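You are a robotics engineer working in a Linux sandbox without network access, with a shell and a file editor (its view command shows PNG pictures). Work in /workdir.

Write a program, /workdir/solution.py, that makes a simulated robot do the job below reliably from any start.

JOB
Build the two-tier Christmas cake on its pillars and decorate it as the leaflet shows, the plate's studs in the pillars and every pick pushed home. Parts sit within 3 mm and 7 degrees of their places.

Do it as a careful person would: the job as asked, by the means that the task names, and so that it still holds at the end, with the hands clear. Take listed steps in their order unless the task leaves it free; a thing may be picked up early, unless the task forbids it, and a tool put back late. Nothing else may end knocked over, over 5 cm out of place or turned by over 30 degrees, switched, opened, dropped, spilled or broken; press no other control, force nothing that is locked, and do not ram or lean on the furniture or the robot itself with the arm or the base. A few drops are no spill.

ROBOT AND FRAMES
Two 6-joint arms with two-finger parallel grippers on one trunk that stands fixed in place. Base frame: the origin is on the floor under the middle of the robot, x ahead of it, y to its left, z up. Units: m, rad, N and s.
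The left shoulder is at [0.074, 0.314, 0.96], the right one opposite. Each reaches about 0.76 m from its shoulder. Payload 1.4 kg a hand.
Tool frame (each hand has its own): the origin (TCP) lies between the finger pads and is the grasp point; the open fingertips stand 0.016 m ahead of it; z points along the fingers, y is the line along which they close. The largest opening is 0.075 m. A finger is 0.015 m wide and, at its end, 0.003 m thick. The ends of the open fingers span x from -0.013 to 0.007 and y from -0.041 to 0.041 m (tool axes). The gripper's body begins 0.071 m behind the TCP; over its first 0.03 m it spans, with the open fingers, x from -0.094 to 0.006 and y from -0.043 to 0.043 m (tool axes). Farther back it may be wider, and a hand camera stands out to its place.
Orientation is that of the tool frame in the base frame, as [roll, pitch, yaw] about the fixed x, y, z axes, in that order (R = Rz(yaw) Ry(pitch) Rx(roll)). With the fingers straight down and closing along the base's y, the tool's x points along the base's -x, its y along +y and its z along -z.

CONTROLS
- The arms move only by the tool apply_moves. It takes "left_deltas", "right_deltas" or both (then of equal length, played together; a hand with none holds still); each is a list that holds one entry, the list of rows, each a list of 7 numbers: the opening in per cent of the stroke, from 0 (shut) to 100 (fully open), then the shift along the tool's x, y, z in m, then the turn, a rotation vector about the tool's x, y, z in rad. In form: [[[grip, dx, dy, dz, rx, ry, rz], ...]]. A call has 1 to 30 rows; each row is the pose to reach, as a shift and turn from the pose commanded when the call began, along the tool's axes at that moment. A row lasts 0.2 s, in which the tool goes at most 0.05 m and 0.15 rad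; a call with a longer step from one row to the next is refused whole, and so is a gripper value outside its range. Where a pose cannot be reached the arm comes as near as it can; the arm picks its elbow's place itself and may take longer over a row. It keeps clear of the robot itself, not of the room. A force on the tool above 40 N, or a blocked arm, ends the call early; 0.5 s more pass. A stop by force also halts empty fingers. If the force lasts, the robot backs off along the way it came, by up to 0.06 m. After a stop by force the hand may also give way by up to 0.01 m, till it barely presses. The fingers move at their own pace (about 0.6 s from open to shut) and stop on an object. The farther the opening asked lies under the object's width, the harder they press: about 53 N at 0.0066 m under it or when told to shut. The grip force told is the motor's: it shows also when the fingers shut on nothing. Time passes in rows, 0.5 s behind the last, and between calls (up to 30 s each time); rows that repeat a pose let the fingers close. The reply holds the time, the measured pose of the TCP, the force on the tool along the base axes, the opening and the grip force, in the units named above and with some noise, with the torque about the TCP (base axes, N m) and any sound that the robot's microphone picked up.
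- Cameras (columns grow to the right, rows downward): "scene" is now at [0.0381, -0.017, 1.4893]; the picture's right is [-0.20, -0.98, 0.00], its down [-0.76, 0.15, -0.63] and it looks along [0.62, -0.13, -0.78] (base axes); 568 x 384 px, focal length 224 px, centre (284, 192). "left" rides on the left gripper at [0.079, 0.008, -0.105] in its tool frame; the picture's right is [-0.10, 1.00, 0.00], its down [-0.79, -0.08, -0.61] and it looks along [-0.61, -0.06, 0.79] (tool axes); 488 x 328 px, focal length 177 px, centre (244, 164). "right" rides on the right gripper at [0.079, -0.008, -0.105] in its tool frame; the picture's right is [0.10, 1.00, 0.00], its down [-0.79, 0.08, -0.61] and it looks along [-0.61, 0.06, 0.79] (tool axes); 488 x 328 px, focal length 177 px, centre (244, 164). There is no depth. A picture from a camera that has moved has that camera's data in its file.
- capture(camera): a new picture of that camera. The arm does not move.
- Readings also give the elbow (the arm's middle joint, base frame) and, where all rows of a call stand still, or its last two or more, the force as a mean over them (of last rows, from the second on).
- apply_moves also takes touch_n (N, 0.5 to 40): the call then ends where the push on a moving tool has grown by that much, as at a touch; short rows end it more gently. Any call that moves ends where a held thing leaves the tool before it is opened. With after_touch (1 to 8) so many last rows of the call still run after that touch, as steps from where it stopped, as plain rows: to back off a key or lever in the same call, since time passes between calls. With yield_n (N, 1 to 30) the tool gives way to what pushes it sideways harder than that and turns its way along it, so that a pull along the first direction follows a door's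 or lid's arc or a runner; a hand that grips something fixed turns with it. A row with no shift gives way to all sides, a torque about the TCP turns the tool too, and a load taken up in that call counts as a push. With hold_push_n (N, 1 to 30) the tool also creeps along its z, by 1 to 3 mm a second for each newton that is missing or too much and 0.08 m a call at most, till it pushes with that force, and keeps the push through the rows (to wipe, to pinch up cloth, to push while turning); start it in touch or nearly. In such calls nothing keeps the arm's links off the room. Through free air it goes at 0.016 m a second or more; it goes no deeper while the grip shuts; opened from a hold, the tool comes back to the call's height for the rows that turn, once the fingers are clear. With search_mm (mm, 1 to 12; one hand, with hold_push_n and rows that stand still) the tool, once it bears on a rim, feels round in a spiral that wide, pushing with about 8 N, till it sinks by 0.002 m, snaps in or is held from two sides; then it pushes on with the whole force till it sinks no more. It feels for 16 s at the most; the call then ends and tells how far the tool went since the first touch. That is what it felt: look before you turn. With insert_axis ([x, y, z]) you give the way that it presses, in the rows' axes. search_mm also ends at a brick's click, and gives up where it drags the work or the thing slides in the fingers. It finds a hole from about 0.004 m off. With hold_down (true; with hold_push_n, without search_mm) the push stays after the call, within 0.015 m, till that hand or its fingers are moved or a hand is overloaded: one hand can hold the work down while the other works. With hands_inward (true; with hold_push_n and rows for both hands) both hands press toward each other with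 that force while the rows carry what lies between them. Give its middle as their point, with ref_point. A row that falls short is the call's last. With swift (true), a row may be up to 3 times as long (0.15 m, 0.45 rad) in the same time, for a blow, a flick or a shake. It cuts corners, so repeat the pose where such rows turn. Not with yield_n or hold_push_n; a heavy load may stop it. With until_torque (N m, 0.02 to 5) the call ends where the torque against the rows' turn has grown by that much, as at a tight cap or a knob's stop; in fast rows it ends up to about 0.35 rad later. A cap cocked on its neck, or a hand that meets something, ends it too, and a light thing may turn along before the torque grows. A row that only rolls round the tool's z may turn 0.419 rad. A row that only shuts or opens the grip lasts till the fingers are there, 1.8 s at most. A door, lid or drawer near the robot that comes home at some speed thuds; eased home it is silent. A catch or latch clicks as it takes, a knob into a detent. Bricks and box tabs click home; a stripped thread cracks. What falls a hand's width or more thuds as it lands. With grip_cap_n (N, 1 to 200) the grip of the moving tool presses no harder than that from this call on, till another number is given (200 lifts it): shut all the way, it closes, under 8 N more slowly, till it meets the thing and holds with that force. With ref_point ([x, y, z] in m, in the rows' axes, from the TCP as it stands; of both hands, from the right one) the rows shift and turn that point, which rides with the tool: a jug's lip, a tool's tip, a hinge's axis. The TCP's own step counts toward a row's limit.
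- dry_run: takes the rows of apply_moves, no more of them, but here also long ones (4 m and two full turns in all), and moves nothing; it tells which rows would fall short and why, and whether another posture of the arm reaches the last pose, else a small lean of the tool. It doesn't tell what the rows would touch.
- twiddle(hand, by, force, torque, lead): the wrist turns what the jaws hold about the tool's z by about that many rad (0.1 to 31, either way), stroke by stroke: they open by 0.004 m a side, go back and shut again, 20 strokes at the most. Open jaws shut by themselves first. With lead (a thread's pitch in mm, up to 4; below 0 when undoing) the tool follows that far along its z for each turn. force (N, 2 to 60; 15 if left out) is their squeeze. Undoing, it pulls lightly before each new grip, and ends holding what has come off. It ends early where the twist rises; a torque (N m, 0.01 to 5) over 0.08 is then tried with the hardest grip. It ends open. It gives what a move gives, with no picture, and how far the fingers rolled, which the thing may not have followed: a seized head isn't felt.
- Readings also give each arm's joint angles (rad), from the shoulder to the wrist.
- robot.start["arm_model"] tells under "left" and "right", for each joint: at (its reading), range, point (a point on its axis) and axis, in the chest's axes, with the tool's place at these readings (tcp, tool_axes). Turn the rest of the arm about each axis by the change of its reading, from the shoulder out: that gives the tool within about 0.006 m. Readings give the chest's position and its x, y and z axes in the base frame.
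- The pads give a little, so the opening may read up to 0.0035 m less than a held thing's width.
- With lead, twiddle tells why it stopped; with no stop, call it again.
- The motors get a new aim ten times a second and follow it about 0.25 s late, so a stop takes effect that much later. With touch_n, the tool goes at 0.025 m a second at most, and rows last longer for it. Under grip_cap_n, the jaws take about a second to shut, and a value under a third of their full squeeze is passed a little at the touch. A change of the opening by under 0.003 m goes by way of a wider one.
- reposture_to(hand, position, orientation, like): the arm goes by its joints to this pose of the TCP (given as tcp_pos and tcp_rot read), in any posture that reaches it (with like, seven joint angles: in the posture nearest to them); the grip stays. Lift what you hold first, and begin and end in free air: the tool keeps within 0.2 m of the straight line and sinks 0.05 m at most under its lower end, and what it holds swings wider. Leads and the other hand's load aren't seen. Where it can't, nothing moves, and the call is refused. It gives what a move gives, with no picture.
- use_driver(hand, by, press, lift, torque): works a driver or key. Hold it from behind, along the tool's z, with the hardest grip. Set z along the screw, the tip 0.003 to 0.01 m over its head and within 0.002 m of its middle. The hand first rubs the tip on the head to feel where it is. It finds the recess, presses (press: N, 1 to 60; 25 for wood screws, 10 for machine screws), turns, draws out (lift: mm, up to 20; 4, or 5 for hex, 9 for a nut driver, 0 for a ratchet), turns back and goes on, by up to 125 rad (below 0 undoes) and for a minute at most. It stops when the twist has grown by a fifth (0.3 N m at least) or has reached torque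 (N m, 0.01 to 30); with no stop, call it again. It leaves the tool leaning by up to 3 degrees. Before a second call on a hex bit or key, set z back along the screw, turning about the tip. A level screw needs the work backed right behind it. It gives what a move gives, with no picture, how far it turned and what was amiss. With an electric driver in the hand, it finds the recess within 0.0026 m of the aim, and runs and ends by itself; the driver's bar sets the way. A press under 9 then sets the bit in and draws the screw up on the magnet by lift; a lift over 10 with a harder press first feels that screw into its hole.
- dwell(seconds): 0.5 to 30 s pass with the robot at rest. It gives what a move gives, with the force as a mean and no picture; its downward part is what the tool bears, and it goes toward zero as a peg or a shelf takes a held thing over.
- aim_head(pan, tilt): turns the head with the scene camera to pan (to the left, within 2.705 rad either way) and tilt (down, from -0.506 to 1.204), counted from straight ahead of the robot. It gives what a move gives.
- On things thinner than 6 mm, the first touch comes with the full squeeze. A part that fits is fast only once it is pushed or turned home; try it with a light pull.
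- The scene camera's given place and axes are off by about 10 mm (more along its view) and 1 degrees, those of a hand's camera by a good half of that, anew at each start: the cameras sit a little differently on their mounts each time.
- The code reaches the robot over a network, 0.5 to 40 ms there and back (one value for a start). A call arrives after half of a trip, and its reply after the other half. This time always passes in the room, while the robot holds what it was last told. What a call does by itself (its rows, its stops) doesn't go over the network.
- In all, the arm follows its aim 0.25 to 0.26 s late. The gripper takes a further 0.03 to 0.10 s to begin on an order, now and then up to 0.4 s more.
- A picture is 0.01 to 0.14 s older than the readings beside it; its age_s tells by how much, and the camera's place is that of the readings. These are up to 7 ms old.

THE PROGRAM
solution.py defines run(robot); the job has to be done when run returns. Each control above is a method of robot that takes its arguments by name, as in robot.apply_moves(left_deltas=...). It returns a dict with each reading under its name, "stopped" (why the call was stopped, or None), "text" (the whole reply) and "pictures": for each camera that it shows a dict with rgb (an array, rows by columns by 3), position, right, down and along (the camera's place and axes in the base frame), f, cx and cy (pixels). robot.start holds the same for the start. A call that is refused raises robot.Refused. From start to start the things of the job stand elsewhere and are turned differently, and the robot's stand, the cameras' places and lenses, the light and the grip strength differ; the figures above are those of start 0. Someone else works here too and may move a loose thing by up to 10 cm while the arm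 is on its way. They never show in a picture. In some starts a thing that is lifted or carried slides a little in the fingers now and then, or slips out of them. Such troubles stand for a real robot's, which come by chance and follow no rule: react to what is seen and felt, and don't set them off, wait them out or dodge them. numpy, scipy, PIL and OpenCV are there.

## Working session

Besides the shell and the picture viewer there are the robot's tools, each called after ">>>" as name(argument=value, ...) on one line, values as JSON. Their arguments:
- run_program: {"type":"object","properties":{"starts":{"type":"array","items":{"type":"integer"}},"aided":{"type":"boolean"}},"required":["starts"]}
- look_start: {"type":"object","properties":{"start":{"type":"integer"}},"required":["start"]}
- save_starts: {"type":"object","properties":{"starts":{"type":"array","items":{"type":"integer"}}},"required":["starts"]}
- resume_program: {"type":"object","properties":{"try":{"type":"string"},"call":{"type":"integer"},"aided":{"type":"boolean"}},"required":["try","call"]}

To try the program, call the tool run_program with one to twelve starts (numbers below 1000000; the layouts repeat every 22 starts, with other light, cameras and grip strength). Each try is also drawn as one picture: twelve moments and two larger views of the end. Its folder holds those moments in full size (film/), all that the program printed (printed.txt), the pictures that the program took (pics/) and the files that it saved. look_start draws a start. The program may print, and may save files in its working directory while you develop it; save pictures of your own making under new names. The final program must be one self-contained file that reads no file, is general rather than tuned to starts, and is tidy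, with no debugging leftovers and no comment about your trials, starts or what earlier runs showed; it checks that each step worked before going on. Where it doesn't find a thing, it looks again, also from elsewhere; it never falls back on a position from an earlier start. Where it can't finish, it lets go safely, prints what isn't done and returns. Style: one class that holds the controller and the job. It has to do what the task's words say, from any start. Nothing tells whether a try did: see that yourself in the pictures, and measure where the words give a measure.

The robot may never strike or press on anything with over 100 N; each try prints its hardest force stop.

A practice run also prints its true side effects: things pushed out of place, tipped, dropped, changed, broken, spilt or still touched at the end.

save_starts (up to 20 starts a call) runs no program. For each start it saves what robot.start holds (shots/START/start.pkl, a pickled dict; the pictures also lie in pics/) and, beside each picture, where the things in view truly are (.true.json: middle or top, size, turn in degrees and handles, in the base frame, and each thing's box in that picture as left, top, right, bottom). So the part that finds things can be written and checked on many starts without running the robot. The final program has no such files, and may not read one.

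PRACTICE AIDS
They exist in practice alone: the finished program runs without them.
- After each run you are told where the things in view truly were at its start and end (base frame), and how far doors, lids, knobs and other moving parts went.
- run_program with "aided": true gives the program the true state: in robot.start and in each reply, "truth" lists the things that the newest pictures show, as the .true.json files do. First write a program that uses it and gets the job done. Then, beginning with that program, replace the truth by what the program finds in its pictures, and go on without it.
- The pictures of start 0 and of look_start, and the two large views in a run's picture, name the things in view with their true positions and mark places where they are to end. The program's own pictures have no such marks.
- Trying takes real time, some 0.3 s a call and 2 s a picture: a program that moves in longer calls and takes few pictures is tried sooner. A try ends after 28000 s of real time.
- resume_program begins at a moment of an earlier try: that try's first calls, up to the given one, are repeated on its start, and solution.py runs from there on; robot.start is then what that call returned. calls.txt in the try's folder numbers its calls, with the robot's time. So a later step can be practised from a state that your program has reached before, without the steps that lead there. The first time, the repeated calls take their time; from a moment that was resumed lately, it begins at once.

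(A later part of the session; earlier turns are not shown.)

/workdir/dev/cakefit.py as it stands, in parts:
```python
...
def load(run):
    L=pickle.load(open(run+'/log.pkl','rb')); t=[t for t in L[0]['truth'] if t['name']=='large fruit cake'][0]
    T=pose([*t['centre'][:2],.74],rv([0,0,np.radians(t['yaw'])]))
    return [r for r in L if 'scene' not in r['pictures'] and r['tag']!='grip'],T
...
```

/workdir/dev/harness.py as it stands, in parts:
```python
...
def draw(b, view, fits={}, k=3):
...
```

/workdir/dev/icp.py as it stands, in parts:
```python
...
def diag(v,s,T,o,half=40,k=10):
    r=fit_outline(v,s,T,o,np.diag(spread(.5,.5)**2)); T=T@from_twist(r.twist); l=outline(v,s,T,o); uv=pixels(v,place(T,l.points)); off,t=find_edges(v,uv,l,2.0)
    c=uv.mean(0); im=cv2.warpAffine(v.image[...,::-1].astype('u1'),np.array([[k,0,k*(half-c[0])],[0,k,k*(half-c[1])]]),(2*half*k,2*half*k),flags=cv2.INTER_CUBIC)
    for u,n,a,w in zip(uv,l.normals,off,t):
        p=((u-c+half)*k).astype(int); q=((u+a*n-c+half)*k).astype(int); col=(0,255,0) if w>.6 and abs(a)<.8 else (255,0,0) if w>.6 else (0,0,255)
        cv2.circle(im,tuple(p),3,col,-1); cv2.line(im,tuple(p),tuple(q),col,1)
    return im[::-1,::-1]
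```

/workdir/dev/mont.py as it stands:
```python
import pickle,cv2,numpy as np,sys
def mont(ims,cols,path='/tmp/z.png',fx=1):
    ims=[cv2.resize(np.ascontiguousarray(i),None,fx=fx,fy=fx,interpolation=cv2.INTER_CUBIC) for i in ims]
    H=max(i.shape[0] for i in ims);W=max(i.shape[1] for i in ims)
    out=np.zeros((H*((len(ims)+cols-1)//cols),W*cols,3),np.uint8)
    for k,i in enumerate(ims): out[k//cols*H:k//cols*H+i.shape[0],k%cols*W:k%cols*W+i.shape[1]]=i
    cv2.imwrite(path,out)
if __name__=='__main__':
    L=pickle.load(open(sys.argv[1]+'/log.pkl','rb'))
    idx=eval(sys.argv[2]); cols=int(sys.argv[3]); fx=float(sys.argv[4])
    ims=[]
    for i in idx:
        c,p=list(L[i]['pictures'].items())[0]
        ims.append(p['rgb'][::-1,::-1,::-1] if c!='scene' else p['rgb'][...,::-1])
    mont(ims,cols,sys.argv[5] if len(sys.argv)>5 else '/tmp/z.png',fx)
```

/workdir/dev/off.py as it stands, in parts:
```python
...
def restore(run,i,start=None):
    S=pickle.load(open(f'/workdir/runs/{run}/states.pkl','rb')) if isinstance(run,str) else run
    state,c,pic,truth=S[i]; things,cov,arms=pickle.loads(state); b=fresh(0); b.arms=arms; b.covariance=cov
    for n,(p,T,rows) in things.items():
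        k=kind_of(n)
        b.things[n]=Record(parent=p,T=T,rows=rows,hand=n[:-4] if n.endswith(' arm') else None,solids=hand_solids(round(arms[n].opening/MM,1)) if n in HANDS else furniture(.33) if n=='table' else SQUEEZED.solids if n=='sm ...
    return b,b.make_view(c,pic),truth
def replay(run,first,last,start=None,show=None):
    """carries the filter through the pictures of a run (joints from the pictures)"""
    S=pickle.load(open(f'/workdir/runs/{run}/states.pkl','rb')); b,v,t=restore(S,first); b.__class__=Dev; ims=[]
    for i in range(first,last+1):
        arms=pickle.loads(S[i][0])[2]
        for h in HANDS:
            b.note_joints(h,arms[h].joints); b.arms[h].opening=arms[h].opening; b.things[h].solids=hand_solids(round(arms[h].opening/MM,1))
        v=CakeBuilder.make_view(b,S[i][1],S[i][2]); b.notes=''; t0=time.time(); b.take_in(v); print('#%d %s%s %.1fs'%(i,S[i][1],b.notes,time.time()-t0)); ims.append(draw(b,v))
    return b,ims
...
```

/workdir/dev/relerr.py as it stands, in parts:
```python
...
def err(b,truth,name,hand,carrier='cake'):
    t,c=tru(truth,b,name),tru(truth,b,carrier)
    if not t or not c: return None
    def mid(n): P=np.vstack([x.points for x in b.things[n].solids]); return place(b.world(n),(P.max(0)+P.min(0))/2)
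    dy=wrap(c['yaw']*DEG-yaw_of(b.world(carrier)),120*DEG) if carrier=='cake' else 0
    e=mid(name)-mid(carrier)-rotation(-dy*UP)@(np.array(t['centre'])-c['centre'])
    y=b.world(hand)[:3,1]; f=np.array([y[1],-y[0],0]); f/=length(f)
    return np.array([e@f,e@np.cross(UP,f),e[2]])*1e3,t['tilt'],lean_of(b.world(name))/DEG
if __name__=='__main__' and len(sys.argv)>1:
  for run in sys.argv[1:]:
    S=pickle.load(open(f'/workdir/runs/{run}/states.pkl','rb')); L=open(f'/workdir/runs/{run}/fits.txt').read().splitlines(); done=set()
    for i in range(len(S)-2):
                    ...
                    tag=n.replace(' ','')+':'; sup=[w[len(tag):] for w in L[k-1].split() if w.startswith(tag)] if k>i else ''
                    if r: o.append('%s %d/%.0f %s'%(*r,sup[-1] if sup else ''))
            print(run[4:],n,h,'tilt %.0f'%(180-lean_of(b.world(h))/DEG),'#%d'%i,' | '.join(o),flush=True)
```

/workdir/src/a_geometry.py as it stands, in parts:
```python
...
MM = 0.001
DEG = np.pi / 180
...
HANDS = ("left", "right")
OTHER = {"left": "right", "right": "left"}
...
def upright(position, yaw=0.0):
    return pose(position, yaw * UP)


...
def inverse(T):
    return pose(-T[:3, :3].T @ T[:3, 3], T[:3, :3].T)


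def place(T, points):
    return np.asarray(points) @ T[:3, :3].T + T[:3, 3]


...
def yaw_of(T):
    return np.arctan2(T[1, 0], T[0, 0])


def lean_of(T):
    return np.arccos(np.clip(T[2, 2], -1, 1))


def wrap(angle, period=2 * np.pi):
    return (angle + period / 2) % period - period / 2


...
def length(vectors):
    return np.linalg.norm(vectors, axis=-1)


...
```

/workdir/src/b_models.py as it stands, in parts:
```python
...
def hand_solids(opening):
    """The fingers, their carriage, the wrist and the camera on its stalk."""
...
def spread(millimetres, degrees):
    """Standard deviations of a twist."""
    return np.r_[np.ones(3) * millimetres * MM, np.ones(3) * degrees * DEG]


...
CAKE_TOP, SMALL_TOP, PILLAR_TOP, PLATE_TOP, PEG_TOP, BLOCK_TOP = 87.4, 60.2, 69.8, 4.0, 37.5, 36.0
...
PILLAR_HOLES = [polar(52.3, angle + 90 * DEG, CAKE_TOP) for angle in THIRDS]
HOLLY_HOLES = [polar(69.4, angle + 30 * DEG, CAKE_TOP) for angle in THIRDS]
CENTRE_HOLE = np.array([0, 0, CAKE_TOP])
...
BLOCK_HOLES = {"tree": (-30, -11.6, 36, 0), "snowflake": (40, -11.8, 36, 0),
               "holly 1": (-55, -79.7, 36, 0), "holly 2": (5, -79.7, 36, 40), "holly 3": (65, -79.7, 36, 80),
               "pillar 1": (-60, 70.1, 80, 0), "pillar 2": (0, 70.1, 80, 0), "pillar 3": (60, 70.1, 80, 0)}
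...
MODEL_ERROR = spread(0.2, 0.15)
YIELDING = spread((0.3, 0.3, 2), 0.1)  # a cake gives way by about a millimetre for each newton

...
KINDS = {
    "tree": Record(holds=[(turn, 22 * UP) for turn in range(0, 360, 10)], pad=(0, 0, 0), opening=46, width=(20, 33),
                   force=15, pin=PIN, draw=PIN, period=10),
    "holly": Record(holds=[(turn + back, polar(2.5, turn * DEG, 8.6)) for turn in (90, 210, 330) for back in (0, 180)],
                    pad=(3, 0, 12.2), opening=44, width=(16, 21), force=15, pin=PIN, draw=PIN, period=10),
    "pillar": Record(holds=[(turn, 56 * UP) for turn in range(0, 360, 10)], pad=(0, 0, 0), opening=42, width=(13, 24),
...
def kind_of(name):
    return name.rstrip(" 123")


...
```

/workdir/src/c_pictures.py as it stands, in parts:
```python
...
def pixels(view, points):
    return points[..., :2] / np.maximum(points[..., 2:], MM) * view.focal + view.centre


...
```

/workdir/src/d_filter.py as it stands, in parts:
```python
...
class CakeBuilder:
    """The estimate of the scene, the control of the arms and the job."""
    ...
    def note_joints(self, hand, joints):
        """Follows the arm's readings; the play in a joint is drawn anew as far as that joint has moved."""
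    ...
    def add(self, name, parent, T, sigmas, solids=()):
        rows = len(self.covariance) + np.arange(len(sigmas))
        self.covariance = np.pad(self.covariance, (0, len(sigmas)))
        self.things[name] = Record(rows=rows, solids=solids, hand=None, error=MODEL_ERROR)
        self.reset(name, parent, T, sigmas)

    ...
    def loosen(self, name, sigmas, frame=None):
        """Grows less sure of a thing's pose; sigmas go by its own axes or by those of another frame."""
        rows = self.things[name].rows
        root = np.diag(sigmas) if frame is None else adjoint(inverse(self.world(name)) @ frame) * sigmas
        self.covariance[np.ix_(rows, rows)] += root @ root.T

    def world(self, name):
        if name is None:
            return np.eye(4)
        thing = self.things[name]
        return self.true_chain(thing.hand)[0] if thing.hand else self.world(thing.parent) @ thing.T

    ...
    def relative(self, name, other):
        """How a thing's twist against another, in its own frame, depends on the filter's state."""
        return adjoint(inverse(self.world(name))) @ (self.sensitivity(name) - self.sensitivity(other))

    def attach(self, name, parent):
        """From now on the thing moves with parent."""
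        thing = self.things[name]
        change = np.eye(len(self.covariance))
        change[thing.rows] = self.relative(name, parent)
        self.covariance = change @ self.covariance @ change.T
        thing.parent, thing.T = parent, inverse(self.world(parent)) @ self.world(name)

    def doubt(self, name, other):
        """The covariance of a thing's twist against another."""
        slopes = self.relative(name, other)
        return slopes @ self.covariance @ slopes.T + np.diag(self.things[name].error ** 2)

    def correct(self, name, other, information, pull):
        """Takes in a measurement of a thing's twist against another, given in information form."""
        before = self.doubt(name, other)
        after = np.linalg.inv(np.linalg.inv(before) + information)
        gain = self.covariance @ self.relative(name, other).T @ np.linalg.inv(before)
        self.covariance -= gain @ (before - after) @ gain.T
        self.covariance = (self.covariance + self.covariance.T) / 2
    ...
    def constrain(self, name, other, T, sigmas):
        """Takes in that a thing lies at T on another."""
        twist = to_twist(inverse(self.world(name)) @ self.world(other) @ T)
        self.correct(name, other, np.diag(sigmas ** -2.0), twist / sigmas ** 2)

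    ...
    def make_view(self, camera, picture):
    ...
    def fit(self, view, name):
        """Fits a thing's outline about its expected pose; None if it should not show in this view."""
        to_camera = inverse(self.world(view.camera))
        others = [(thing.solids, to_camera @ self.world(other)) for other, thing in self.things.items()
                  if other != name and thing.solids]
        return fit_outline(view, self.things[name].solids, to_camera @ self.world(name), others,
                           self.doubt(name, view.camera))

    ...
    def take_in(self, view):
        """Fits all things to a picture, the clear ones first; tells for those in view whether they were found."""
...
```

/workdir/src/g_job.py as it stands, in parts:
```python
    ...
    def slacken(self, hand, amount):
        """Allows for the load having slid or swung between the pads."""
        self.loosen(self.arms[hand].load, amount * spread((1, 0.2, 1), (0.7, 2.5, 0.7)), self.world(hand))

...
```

View /tmp/z.png

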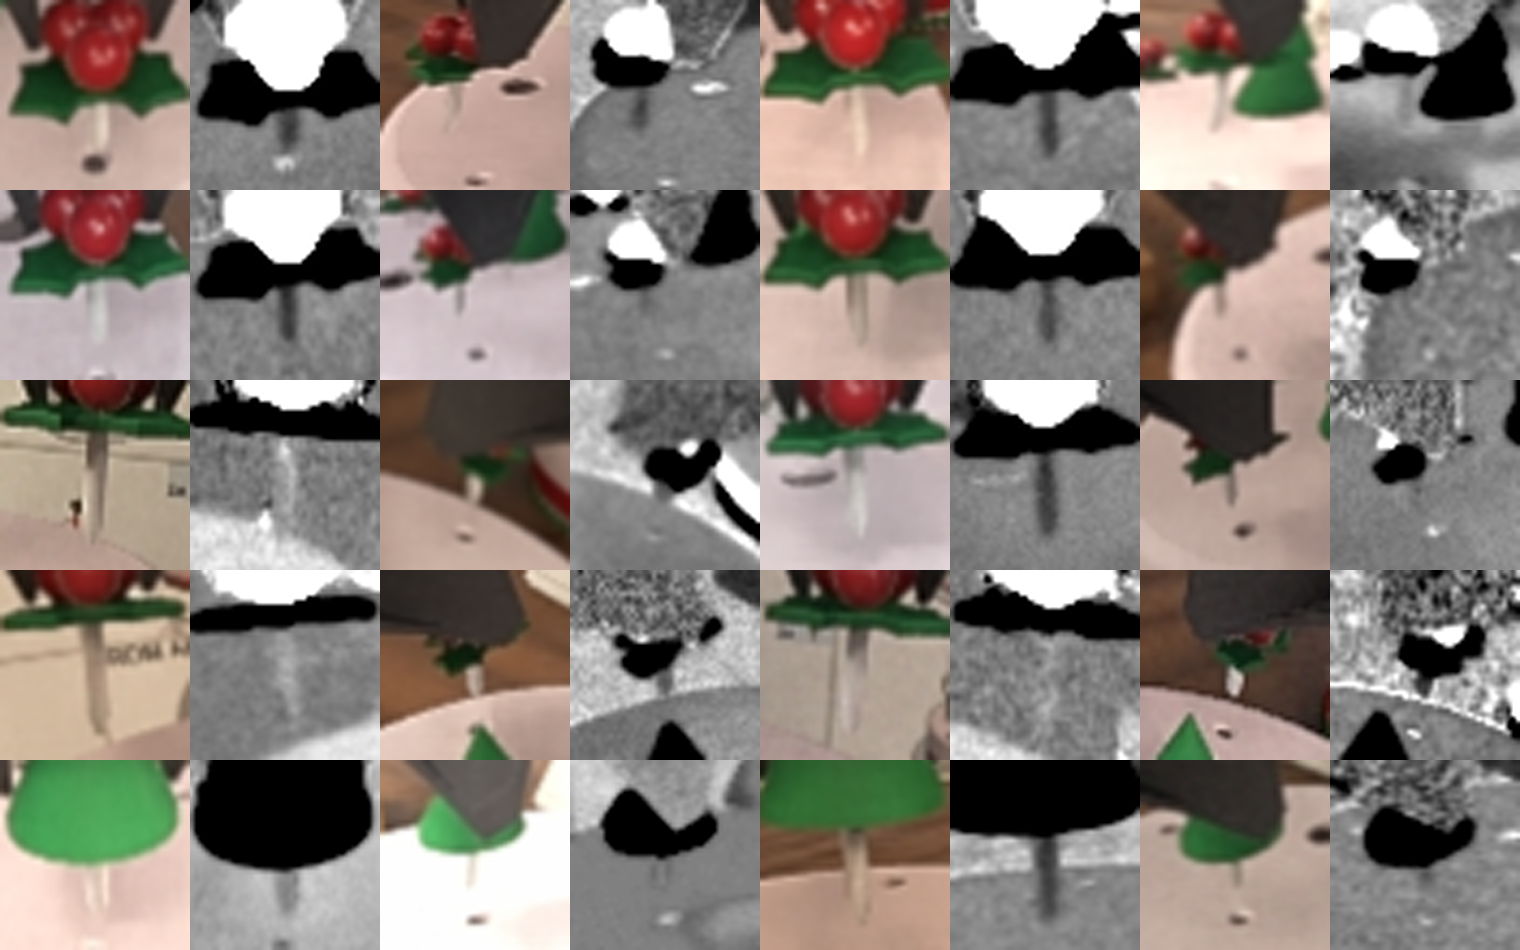

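```bash
cd /workdir && cat > dev/rerun.py <<'E'
"""replays the filter over a run's pictures, with the job's events guessed from the recorded states"""
import sys; ARGS=sys.argv[1:]; sys.argv=sys.argv[:1]
exec(open('/workdir/dev/relerr.py').read())
def rerun(run,first=3,kinds=('tree','holly'),verbose=False):
    S=pickle.load(open(f'/workdir/runs/{run}/states.pkl','rb')); b,v,t=restore(S,first); b.__class__=Dev; b.seated={}; out={}; count=0; pend=None
    for i in range(first,len(S)):
        things,_,arms=pickle.loads(S[i][0]); cam=S[i][1]
        if any(a.load and kind_of(a.load) not in kinds for a in arms.values()): break
        for h in HANDS:
            n=b.arms[h].load
            if n and not arms[h].load:
                p=things[n][0]; b.arms[h].load=None
                if p is None or p in HANDS: return out
                b.attach(n,p); b.loosen(n,spread(.7,1.5)); b.loosen(p,YIELDING); pend=(n,i+1)
            b.note_joints(h,arms[h].joints); b.arms[h].opening=arms[h].opening; b.things[h].solids=hand_solids(round(arms[h].opening/MM,1))
            n=arms[h].load
            if n and not b.arms[h].load:
                b.loosen(n,spread(.7,(1.5,1.5,5))); b.attach(n,h); b.arms[h].load=n; count=0
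            elif n and cam==h:
                count+=1; b.slacken(h,1 if count<3 else .3)
                if (inverse(b.world('cake'))@b.world(n))[2,3]<(CAKE_TOP+KINDS[kind_of(n)].pin)*MM and count>2: b.loosen('cake',YIELDING)
        if cam=='scene': continue
        v=CakeBuilder.make_view(b,cam,S[i][2]); b.notes=''; b.take_in(v)
        if verbose: print('#%d %s%s'%(i,cam,b.notes))
        h=OTHER[cam]; n=b.arms[h].load
        if n and 2<=count<=4:
            r=err(b,S[i][3],n,h); tag=n.replace(' ','')+':'; sup=[w[len(tag):] for w in b.notes.split() if w.startswith(tag)]; hs=[w for w in b.notes.split() if w.startswith(h+':')]
            if r: out.setdefault((n,h,'%.0f'%(180-lean_of(arms and b.world(h))/DEG) if count==2 else [k for k in out if k[0]==n][-1][2] if [k for k in out if k[0]==n] else ''),[]).append((*r,(sup[-1] if sup else '')+' '+(hs[-1][len(h)+1:] if hs else '')))
        if pend and i==pend[1]:
            T=inverse(b.world('cake'))@b.world(pend[0]); hole=min([CENTRE_HOLE,*HOLLY_HOLES,*PILLAR_HOLES],key=lambda p:length(p*MM-T[:3,3]))
            if length(hole*MM-T[:3,3])<4*MM: b.constrain(pend[0],'cake',upright(hole*MM,yaw_of(T)),spread(.5,(.7,.7,20)))
            pend=None
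        if i>100: break
    return out
def job(run):
    return run,rerun(run)
if __name__=='__main__' and ARGS:
    import multiprocessing as mp; cv2.setNumThreads(1); E=[]
    for run,out in mp.Pool(2).imap(job,ARGS):
        for k,rows in out.items():
            print(run[4:],*k,' | '.join('%s %d/%.0f %s'%r for r in rows[::2][:2]),flush=True)
            if k[0]!='tree': E.append([*rows[min(2,len(rows)-1)][0],rows[min(2,len(rows)-1)][1]-rows[min(2,len(rows)-1)][2]])
    E=np.array(E); print('mean',E.mean(0),'rms',np.sqrt((E**2).mean(0)),'max',abs(E).max(0))
E
python3 - <<'E'
def sub(f,a,b,n=1):
    s=open(f).read(); assert s.count(a)>=1,(f,a); open(f,'w').write(s.replace(a,b,n))
sub('/workdir/src/d_filter.py','''        """The covariance of a thing's twist against another."""
        slopes = self.relative(name, other)
        return slopes @ self.covariance @ slopes.T + np.diag(self.things[name].error ** 2)
''','''        """The covariance of a thing's twist against another.

        The outline of a small thing says little about its distance or its lean, as any flaw of its model mimics them.
        """
        slopes, thing = self.relative(name, other), self.things[name]
        sight = (inverse(self.world(name)) @ self.world(other))[:3, 3]
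        vague = np.block([[np.outer(sight, sight), np.zeros((3, 3))], [np.zeros((3, 3)), np.eye(3)]])
        flaw = VAGUE.get(kind_of(name), 0) if other.endswith("camera") else 0
        return slopes @ self.covariance @ slopes.T + np.diag(thing.error ** 2) + flaw ** 2 * vague
''')
sub('/workdir/src/b_models.py','YIELDING =','VAGUE = {"holly": 0.05, "tree": 0.015, "snowflake": 0.02}\nYIELDING =')
E
export OMP_NUM_THREADS=1 OPENBLAS_NUM_THREADS=1; time python3 dev/rerun.py 032_start{0,1,4,5,6,8,12,13,14,17,21}
```

```text
start0 tree left 29 [0.4 0.7 0.0] 1/1 22/1.00/1.3  | [0.3 0.1 0.2] 0/0 23/0.87/0.7 
start0 holly 3 right 36 [0.1 -0.5 -0.9] 2/1 29/0.82/1.2  | [-1.0 -0.3 -1.0] 2/1 29/0.66/1.1 
start0 holly 2 left 37 [1.0 0.5 -0.6] 2/1 27/0.65/1.0  | [1.4 -0.4 -0.0] 2/1 26/0.58/0.8 
start0 holly 1 left 13 [2.2 1.0 0.3] 4/0 27/0.52/1.5  | [3.4 1.2 0.5] 7/4 29/0.48/1.2! 
start1 tree left 39 [0.0 0.5 0.6] 1/1 18/0.89/0.3  | [-0.4 0.2 0.8] 1/0 17/0.94/0.6 
start1 holly 3 right 43 [-0.5 -0.4 -0.2] 1/0 33/0.79/1.5  | [0.1 -0.8 -0.6] 1/0 29/0.85/0.8 
start1 holly 2 left 30 [-0.3 1.2 -0.5] 1/1 30/0.45/1.0!  | [1.0 0.5 -0.8] 2/1 27/0.59/1.1 
start1 holly 1 left 29 [0.7 0.6 -0.1] 2/1 31/0.71/1.5  | [0.8 0.4 0.4] 4/3 28/0.53/0.8 
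start4 tree left 34 [-0.0 0.6 0.8] 2/1 17/0.88/0.5  | [0.0 1.3 0.5] 2/1 18/0.94/1.5 
start4 holly 1 left 51 [1.0 1.2 0.7] 1/1 18/0.75/0.8  | [0.8 0.9 0.2] 1/0 17/0.53/0.6 
start4 holly 2 left 26 [0.2 0.7 -0.7] 1/1 17/0.68/0.9  | [0.1 0.4 -0.8] 3/1 19/0.69/0.6 
start4 holly 3 left 24 [1.9 0.6 0.7] 1/1 21/0.52/1.5  | [2.8 0.7 1.1] 4/0 23/0.45/0.8! 
start5 tree left 44 [0.8 0.8 0.4] 2/1 26/0.97/1.3  | [1.0 0.6 0.6] 0/0 25/0.92/0.8 
start5 holly 2 right 52 [0.1 -0.3 -0.1] 1/1 13/0.63/1.5  | [-0.2 0.1 -0.6] 4/3 10/0.40/0.3! 
start5 holly 1 left 46 [0.4 0.0 -0.0] 0/1 26/0.74/1.4  | [0.0 0.4 0.4] 1/1 25/0.71/0.5 
start5 holly 3 left 30 [0.4 1.2 0.6] 0/0 25/0.63/1.7  | [0.4 0.8 0.0] 0/1 26/0.49/0.6! 
start6 tree left 56 [1.0 0.3 -0.1] 2/2 16/1.00/0.5  | [0.7 -0.2 0.5] 1/0 15/1.00/0.4 
start6 holly 3 right 46 [0.2 -0.2 0.4] 1/1 26/0.81/1.4  | [0.0 -0.6 -0.4] 2/1 28/0.71/0.9 
start6 holly 1 left 51 [1.3 0.2 0.2] 1/1 24/0.59/1.8  | [0.8 0.3 -0.4] 1/1 20/0.70/1.0 
start6 holly 2 left 35 [1.2 1.3 -0.3] 2/1 40/0.44/1.8!  | [0.4 0.6 0.1] 1/1 28/0.73/0.9 
start8 tree left 44 [0.0 1.0 0.4] 0/0 15/0.93/0.4  | [-0.6 0.5 0.3] 1/0 16/0.81/0.2 
start8 holly 3 right 54 [1.3 1.1 -0.3] 3/2 20/0.54/1.5  | [0.9 0.1 -0.4] 1/1 16/0.68/1.0 
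start8 holly 1 left 40 [0.7 0.4 -0.6] 1/1 30/0.71/1.5  | [0.4 0.7 -0.4] 0/1 28/0.64/0.8 
start8 holly 2 left 31 [0.7 0.1 0.1] 2/1 39/0.53/1.6  | [0.5 0.5 0.5] 1/1 30/0.64/0.7 
start12 tree left 50 [0.2 0.3 0.5] 2/1 18/1.00/0.5  | [0.7 0.6 -0.2] 1/1 18/0.97/0.4 
start12 holly 3 right 49 [0.4 -0.6 -0.3] 3/1 23/0.74/2.0  | [0.2 0.2 0.2] 1/1 20/0.66/0.8 
start12 holly 1 left 57 [3.2 0.3 -0.4] 1/1 14/0.45/1.2!  | [1.0 0.9 -0.7] 1/1 15/0.57/0.6 
start12 holly 2 left 35 [1.2 0.9 -0.0] 0/0 38/0.56/1.1  | [0.6 1.5 -0.1] 2/1 29/0.69/1.0 
start13 tree left 46 [0.5 -0.0 -0.3] 0/0 17/0.96/0.7  | [1.2 0.2 1.6] 0/0 16/0.94/0.8 
start13 holly 1 left 58 [3.1 -0.7 -1.0] 3/0 14/0.21/1.2!  | [2.6 -0.9 -0.7] 4/1 12/0.18/0.6! 
start13 holly 2 left 52 [1.1 0.4 0.0] 1/0 21/0.74/2.5  | [1.0 -0.6 -0.2] 2/1 21/0.75/1.2 
start13 holly 3 left 29 [4.2 -0.1 -1.2] 1/0 19/0.32/1.4!  | [4.1 -0.1 -1.7] 4/1 25/0.16/0.4! 
start14 tree left 30 [1.4 0.2 -0.3] 5/3   | [0.6 -0.1 0.5] 3/0  
start14 holly 3 left 41 [1.2 -0.4 -0.5] 1/1   | [1.5 -0.3 -0.8] 1/1  
start14 holly 2 left 30 [3.5 -0.5 -0.6] 0/2   | [3.1 0.0 -1.7] 3/1  
start17 tree left 50 [-0.2 0.2 0.6] 1/0 16/0.90/0.7  | [0.4 0.4 0.8] 1/0 16/1.00/0.4 
start17 holly 2 right 47 [0.3 -0.8 0.0] 1/1 28/0.79/1.5  | [1.7 0.1 3.0] 0/0 19/0.75/1.5 
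start17 holly 1 left 50 [1.5 0.3 0.2] 1/1 30/0.58/0.8  | [1.9 -0.0 0.4] 0/1 28/0.59/0.8 
start17 holly 3 right 37 [0.3 -0.1 -0.1] 4/1 32/0.60/0.7  | [-0.4 -0.2 -0.5] 3/1 25/0.80/0.7 
start21 tree left 50 [1.0 -0.3 0.3] 1/0 17/0.85/0.1  | [-0.1 -0.3 -0.2] 1/0 16/0.81/0.6 
start21 holly 3 right 44 [0.9 -1.0 -0.0] 2/1 31/0.77/1.6  | [0.5 -0.6 -0.5] 2/2 23/0.78/0.8 
start21 holly 2 left 54 [0.5 -0.1 -1.0] 2/1 28/0.73/1.0  | [0.5 -0.3 -0.5] 2/1 21/0.86/1.0 
start21 holly 1 left 43 [2.0 -0.5 -0.4] 2/2 22/0.48/0.5!  | [1.3 -0.6 -0.0] 0/1 18/0.43/0.9! 
mean [1.0 0.1 -0.2 0.9] rms [1.5 0.6 0.9 1.5] max [4.1 1.5 3.0 3.7]
real	1m54.976s
user	3m29.759s
sys	0m4.470s
```

```bash
cd /workdir && cat > /tmp/a.py <<'E'
exec(open('/workdir/dev/off.py').read())
ims=[]
for run,i,h in (('0',82,'left'),('1',81,'left'),('4',79,'left'),('13',70,'left'),('5',41,'right'),('21',70,'left'),('13',30,'left'),('8',33,'right'),('14',12,'left'),('17',13,'left'),('6',28,'right'),('12',51,'left')):
    S=pickle.load(open(f'/workdir/runs/032_start{run}/states.pkl','rb'))
    b,v,t=restore(S,i); b.take_in(v); W=b.world(h)
    r=b.fit(v,h)
    if r: b.correct(h,v.camera,r.information,r.pull); print(run,i,r.count,'%.2f %.1f'%(r.support,r.surprise),place(b.world(h)-W,[0,0,.012])*1e3)
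    im=draw(b,v,k=6)
    u=np.array([488,328])-pixels(v,place(inverse(b.world(v.camera))@b.world(h),[0,0,-.008])); hh=45
    ims.append(cv2.resize(cv2.getRectSubPix(np.ascontiguousarray(im),(12*hh,12*hh),tuple(map(float,u*6))),(400,400),interpolation=cv2.INTER_AREA))
mont(ims,4)
E
python3 /tmp/a.py
```

```text
0 82 50 0.60 2.8 [0.2 -0.4 -0.3]
1 81 51 0.75 2.5 [0.1 -0.2 -0.2]
4 79 36 0.56 1.6 [0.1 -0.1 -0.1]
13 70 36 0.51 1.8 [0.2 0.0 -0.2]
5 41 32 0.64 1.9 [0.3 0.1 -0.0]
21 70 43 0.76 3.7 [0.2 -0.3 -0.1]
13 30 34 0.65 1.9 [0.5 -0.2 -0.0]
8 33 26 0.47 2.1 [0.2 0.1 -0.1]
17 13 46 0.83 1.1 [-0.0 -0.3 -0.1]
6 28 49 0.64 1.9 [0.0 0.3 -0.2]
12 51 42 0.70 3.6 [0.6 -0.2 -0.1]
```

View /tmp/z.png

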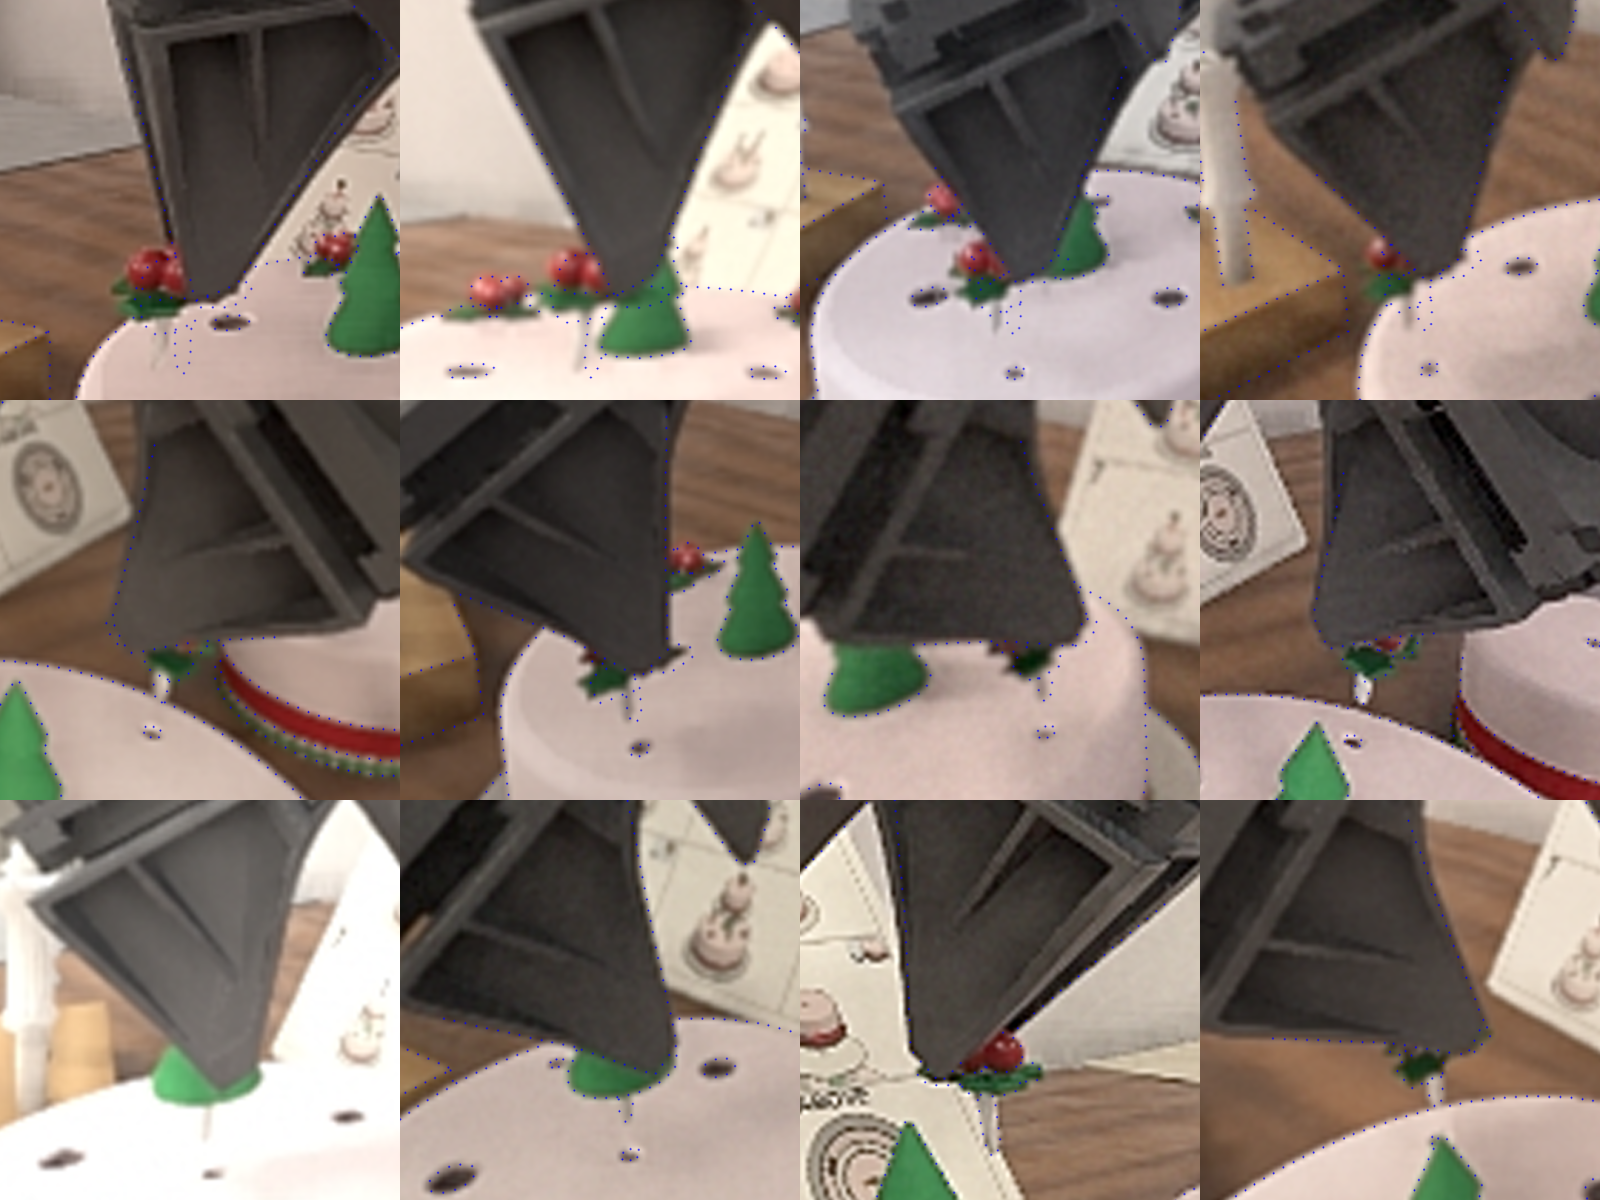

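```bash
cd /workdir && cat > /tmp/a.py <<'E'
import sys; A=sys.argv[1:]; sys.argv=sys.argv[:1]
exec(open('/workdir/dev/relerr.py').read())
for run in A:
    S=pickle.load(open(f'/workdir/runs/032_start{run}/states.pkl','rb')); done=set()
    for i in range(len(S)-2):
        arms=pickle.loads(S[i][0])[2]; h=S[i][1]
        if h in HANDS and arms[h].load and arms[h].load not in done and kind_of(arms[h].load)=='holly':
            n=arms[h].load; done.add(n); o=[]
            for k in (i-4,i-1,i,i+1):
                b,v,t=restore(S,k); b.take_in(v); r=err(b,t,n,h,'block')
                o.append('%s'%r[0] if r else '-')
            b,v,t=restore(S,i); T=inverse(b.world('block'))@b.world(n)
            fw=b.world(h)[:3,1]; back=wrap(np.arctan2(-fw[0],fw[1])-yaw_of(b.world(n))-90*DEG,120*DEG)/DEG
            print(run,n,h,'tilt %.0f back %.0f'%(180-lean_of(b.world(h))/DEG,back),*o,'| in block',T[:3,3]*1e3-BLOCK_HOLES[n][:3],'in hand',place(b.things[n].T,[0,0,.0086])*1e3,'%.1f'%(b.arms[h].opening*1e3),flush=True)
E
export OMP_NUM_THREADS=1; (python3 /tmp/a.py 0 1 3 4 5 6 > /tmp/p1.txt & python3 /tmp/a.py 8 12 13 14 17 21 > /tmp/p2.txt; wait); cat /tmp/p1.txt /tmp/p2.txt
```

```text
0 holly 3 right tilt 35 back 60 [0.9 -0.5 0.3] [0.9 -0.6 0.3] [-0.7 -0.9 0.9] [-0.2 -0.5 0.8] | in block [0.2 -0.3 0.9] in hand [0.5 0.1 14.0] 18.8
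0 holly 2 left tilt 35 back 60 [0.2 0.6 0.5] [0.2 0.4 0.5] [-0.9 -0.5 0.9] [0.2 -0.0 1.0] | in block [0.2 -0.9 0.5] in hand [1.5 -0.4 15.1] 19.4
0 holly 1 left tilt 16 back -0 [0.0 0.2 0.6] [-0.0 0.2 0.6] [0.3 -0.1 0.6] [1.4 -0.3 -0.2] | in block [-0.0 -1.4 0.6] in hand [8.0 0.0 10.6] 18.3
1 holly 3 right tilt 41 back 60 [-0.3 0.4 0.4] [-0.3 0.3 0.5] [0.4 -0.1 0.6] [0.3 -0.6 0.2] | in block [0.3 -0.1 0.5] in hand [7.3 -0.4 12.0] 18.8
1 holly 2 left tilt 30 back 60 [-0.4 1.5 0.7] [-0.3 1.1 0.7] [-1.2 0.6 1.2] [-0.4 -0.0 1.0] | in block [0.1 -0.7 0.9] in hand [1.4 0.1 13.7] 18.8
1 holly 1 left tilt 31 back -0 [0.6 0.5 1.0] [0.6 0.5 1.0] [0.8 0.1 1.1] [1.5 0.4 0.6] | in block [-0.4 -0.9 0.9] in hand [7.5 1.1 11.0] 18.8
4 holly 1 left tilt 51 back -0 [-1.5 -2.7 0.4] [-1.7 -2.8 0.4] [-1.8 -2.0 0.5] [-2.3 -2.5 0.9] | in block [0.1 -1.1 -0.6] in hand [7.7 0.5 9.2] 18.6
4 holly 2 left tilt 24 back 60 [0.4 -2.7 0.4] [0.4 -2.8 0.4] [-0.7 -3.0 0.8] [-0.4 -2.3 1.2] | in block [-0.3 -0.9 0.4] in hand [-0.0 0.8 13.5] 18.9
4 holly 3 left tilt 26 back 1 [1.9 -1.6 0.7] [2.1 -1.5 0.6] [3.4 -0.4 0.3] [3.5 -1.2 -0.6] | in block [-0.1 0.2 0.2] in hand [7.3 0.5 10.6] 18.6
5 holly 2 right tilt 51 back 0 [0.8 1.1 0.4] [0.8 1.2 0.4] [0.3 1.7 0.7] [-0.1 1.2 0.5] | in block [-0.3 -1.3 0.4] in hand [4.9 -1.1 8.6] 18.6
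5 holly 1 left tilt 46 back -0 [-0.2 0.8 0.6] [-0.3 0.6 0.6] [-0.5 0.1 0.6] [-1.1 0.2 1.1] | in block [0.1 -1.0 0.7] in hand [5.7 0.6 10.0] 18.6
5 holly 3 left tilt 30 back -0 [-1.8 -1.3 0.7] [-1.4 -1.2 0.7] [-0.3 -0.5 0.8] [-0.1 -1.2 -0.1] | in block [0.4 -1.0 0.8] in hand [6.6 -0.9 10.7] 18.6
6 holly 3 right tilt 46 back -0 [0.3 -0.6 0.2] [0.3 -0.6 0.2] [0.0 -0.3 0.4] [-0.4 -0.8 0.7] | in block [0.2 0.6 -0.2] in hand [6.7 1.2 8.5] 18.7
6 holly 1 left tilt 50 back -0 [-0.4 -0.3 0.5] [-0.6 -0.3 0.4] [-0.5 -0.3 0.7] [-1.2 0.4 0.5] | in block [0.4 -0.9 0.3] in hand [6.3 -1.7 9.8] 18.7
6 holly 2 left tilt 34 back -60 [-1.3 -1.3 1.0] [-1.5 -1.4 0.9] [-1.8 -0.8 0.7] [-0.4 -0.7 1.6] | in block [0.1 -1.0 0.9] in hand [0.9 -1.3 14.6] 19.9
8 holly 3 right tilt 51 back -0 [-0.9 -0.8 0.4] [-0.9 -0.8 0.3] [-1.7 0.1 0.3] [-2.2 -0.8 0.6] | in block [0.8 0.5 0.6] in hand [6.9 1.0 8.3] 18.7
8 holly 1 left tilt 41 back 0 [-0.3 -1.5 0.4] [-0.4 -1.6 0.4] [-0.8 -1.1 0.6] [-0.4 -1.3 0.8] | in block [0.8 -0.5 0.5] in hand [7.3 0.0 9.7] 18.7
8 holly 2 left tilt 30 back -60 [-0.0 -1.1 0.5] [0.0 -1.3 0.5] [-1.0 -2.2 1.0] [-0.4 -1.9 0.5] | in block [0.8 -1.4 0.4] in hand [1.8 -0.6 14.3] 18.7
12 holly 3 right tilt 46 back -0 [0.9 0.1 0.2] [1.0 0.2 0.3] [1.1 0.1 0.5] [1.1 0.3 0.2] | in block [0.5 0.4 -0.1] in hand [5.1 0.1 11.5] 18.8
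12 holly 1 left tilt 56 back 0 [1.4 0.5 0.4] [1.5 0.7 0.2] [1.2 1.7 0.1] [1.1 1.6 0.6] | in block [0.0 -0.3 0.2] in hand [6.2 -1.2 8.7] 18.8
12 holly 2 left tilt 35 back -0 [0.6 1.1 0.4] [0.5 1.0 0.4] [1.2 1.9 0.6] [1.5 1.2 0.2] | in block [-0.1 -0.6 0.2] in hand [6.2 1.6 10.7] 18.8
13 holly 1 left tilt 55 back -0 [1.2 0.4 0.4] [0.9 0.3 0.3] [-0.8 1.2 0.3] [0.0 1.3 -0.1] | in block [-0.0 -0.6 0.6] in hand [5.3 0.4 9.2] 18.5
13 holly 2 left tilt 50 back -60 [-1.1 0.0 0.4] [-1.1 -0.2 0.4] [-1.8 -0.5 0.4] [-0.7 -0.0 0.9] | in block [0.5 -1.3 0.5] in hand [4.6 -1.1 13.0] 18.2
13 holly 3 left tilt 30 back 1 [-0.8 -0.6 0.3] [-0.7 -0.6 0.4] [0.1 0.1 0.4] [1.2 0.5 -0.4] | in block [1.0 -0.9 0.3] in hand [6.1 -1.6 10.9] 18.7
14 holly 3 left tilt 39 back 60 [-1.7 0.6 0.4] [-1.6 0.6 0.3] [-1.6 1.2 0.6] [-1.8 1.3 0.6] | in block [0.4 -0.6 0.3] in hand [4.3 0.7 13.2] 18.3
14 holly 2 left tilt 30 back 0 [-0.1 1.1 0.9] [0.2 1.2 0.5] [0.1 1.4 0.4] [0.7 -0.1 -0.5] | in block [-0.6 -0.5 0.1] in hand [7.0 -0.1 9.1] 19.1
17 holly 2 right tilt 45 back 0 [0.9 0.5 0.3] [0.8 0.5 0.4] [-0.4 1.0 0.5] [0.4 0.8 1.1] | in block [-0.4 -1.3 0.3] in hand [6.7 -0.3 8.7] 18.9
17 holly 1 left tilt 50 back -0 [-0.2 0.9 0.6] [-0.2 0.9 0.5] [-0.2 1.1 0.5] [0.3 1.6 0.7] | in block [-0.4 -0.9 -0.1] in hand [7.4 0.0 9.3] 18.5
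17 holly 3 right tilt 35 back -60 [-1.7 1.0 0.6] [-1.7 1.1 0.6] [-0.9 0.6 -0.1] [-1.4 1.7 0.6] | in block [-0.3 -0.8 0.6] in hand [1.5 1.8 14.8] 19.1
21 holly 3 right tilt 40 back -0 [1.8 1.1 0.3] [1.8 1.2 0.4] [1.8 -0.4 0.6] [2.0 0.3 0.4] | in block [0.8 0.0 0.3] in hand [7.0 0.4 11.4] 18.7
21 holly 2 left tilt 50 back -0 [1.4 1.7 0.4] [1.3 1.8 0.4] [1.2 1.7 0.8] [1.5 1.5 1.1] | in block [-0.7 -0.7 0.3] in hand [7.7 0.4 8.9] 19.1
21 holly 1 left tilt 40 back 0 [1.7 1.9 0.3] [1.7 1.9 0.4] [1.6 2.3 0.8] [0.7 2.3 0.6] | in block [-0.5 -0.8 0.4] in hand [6.4 0.6 9.4] 18.7
```

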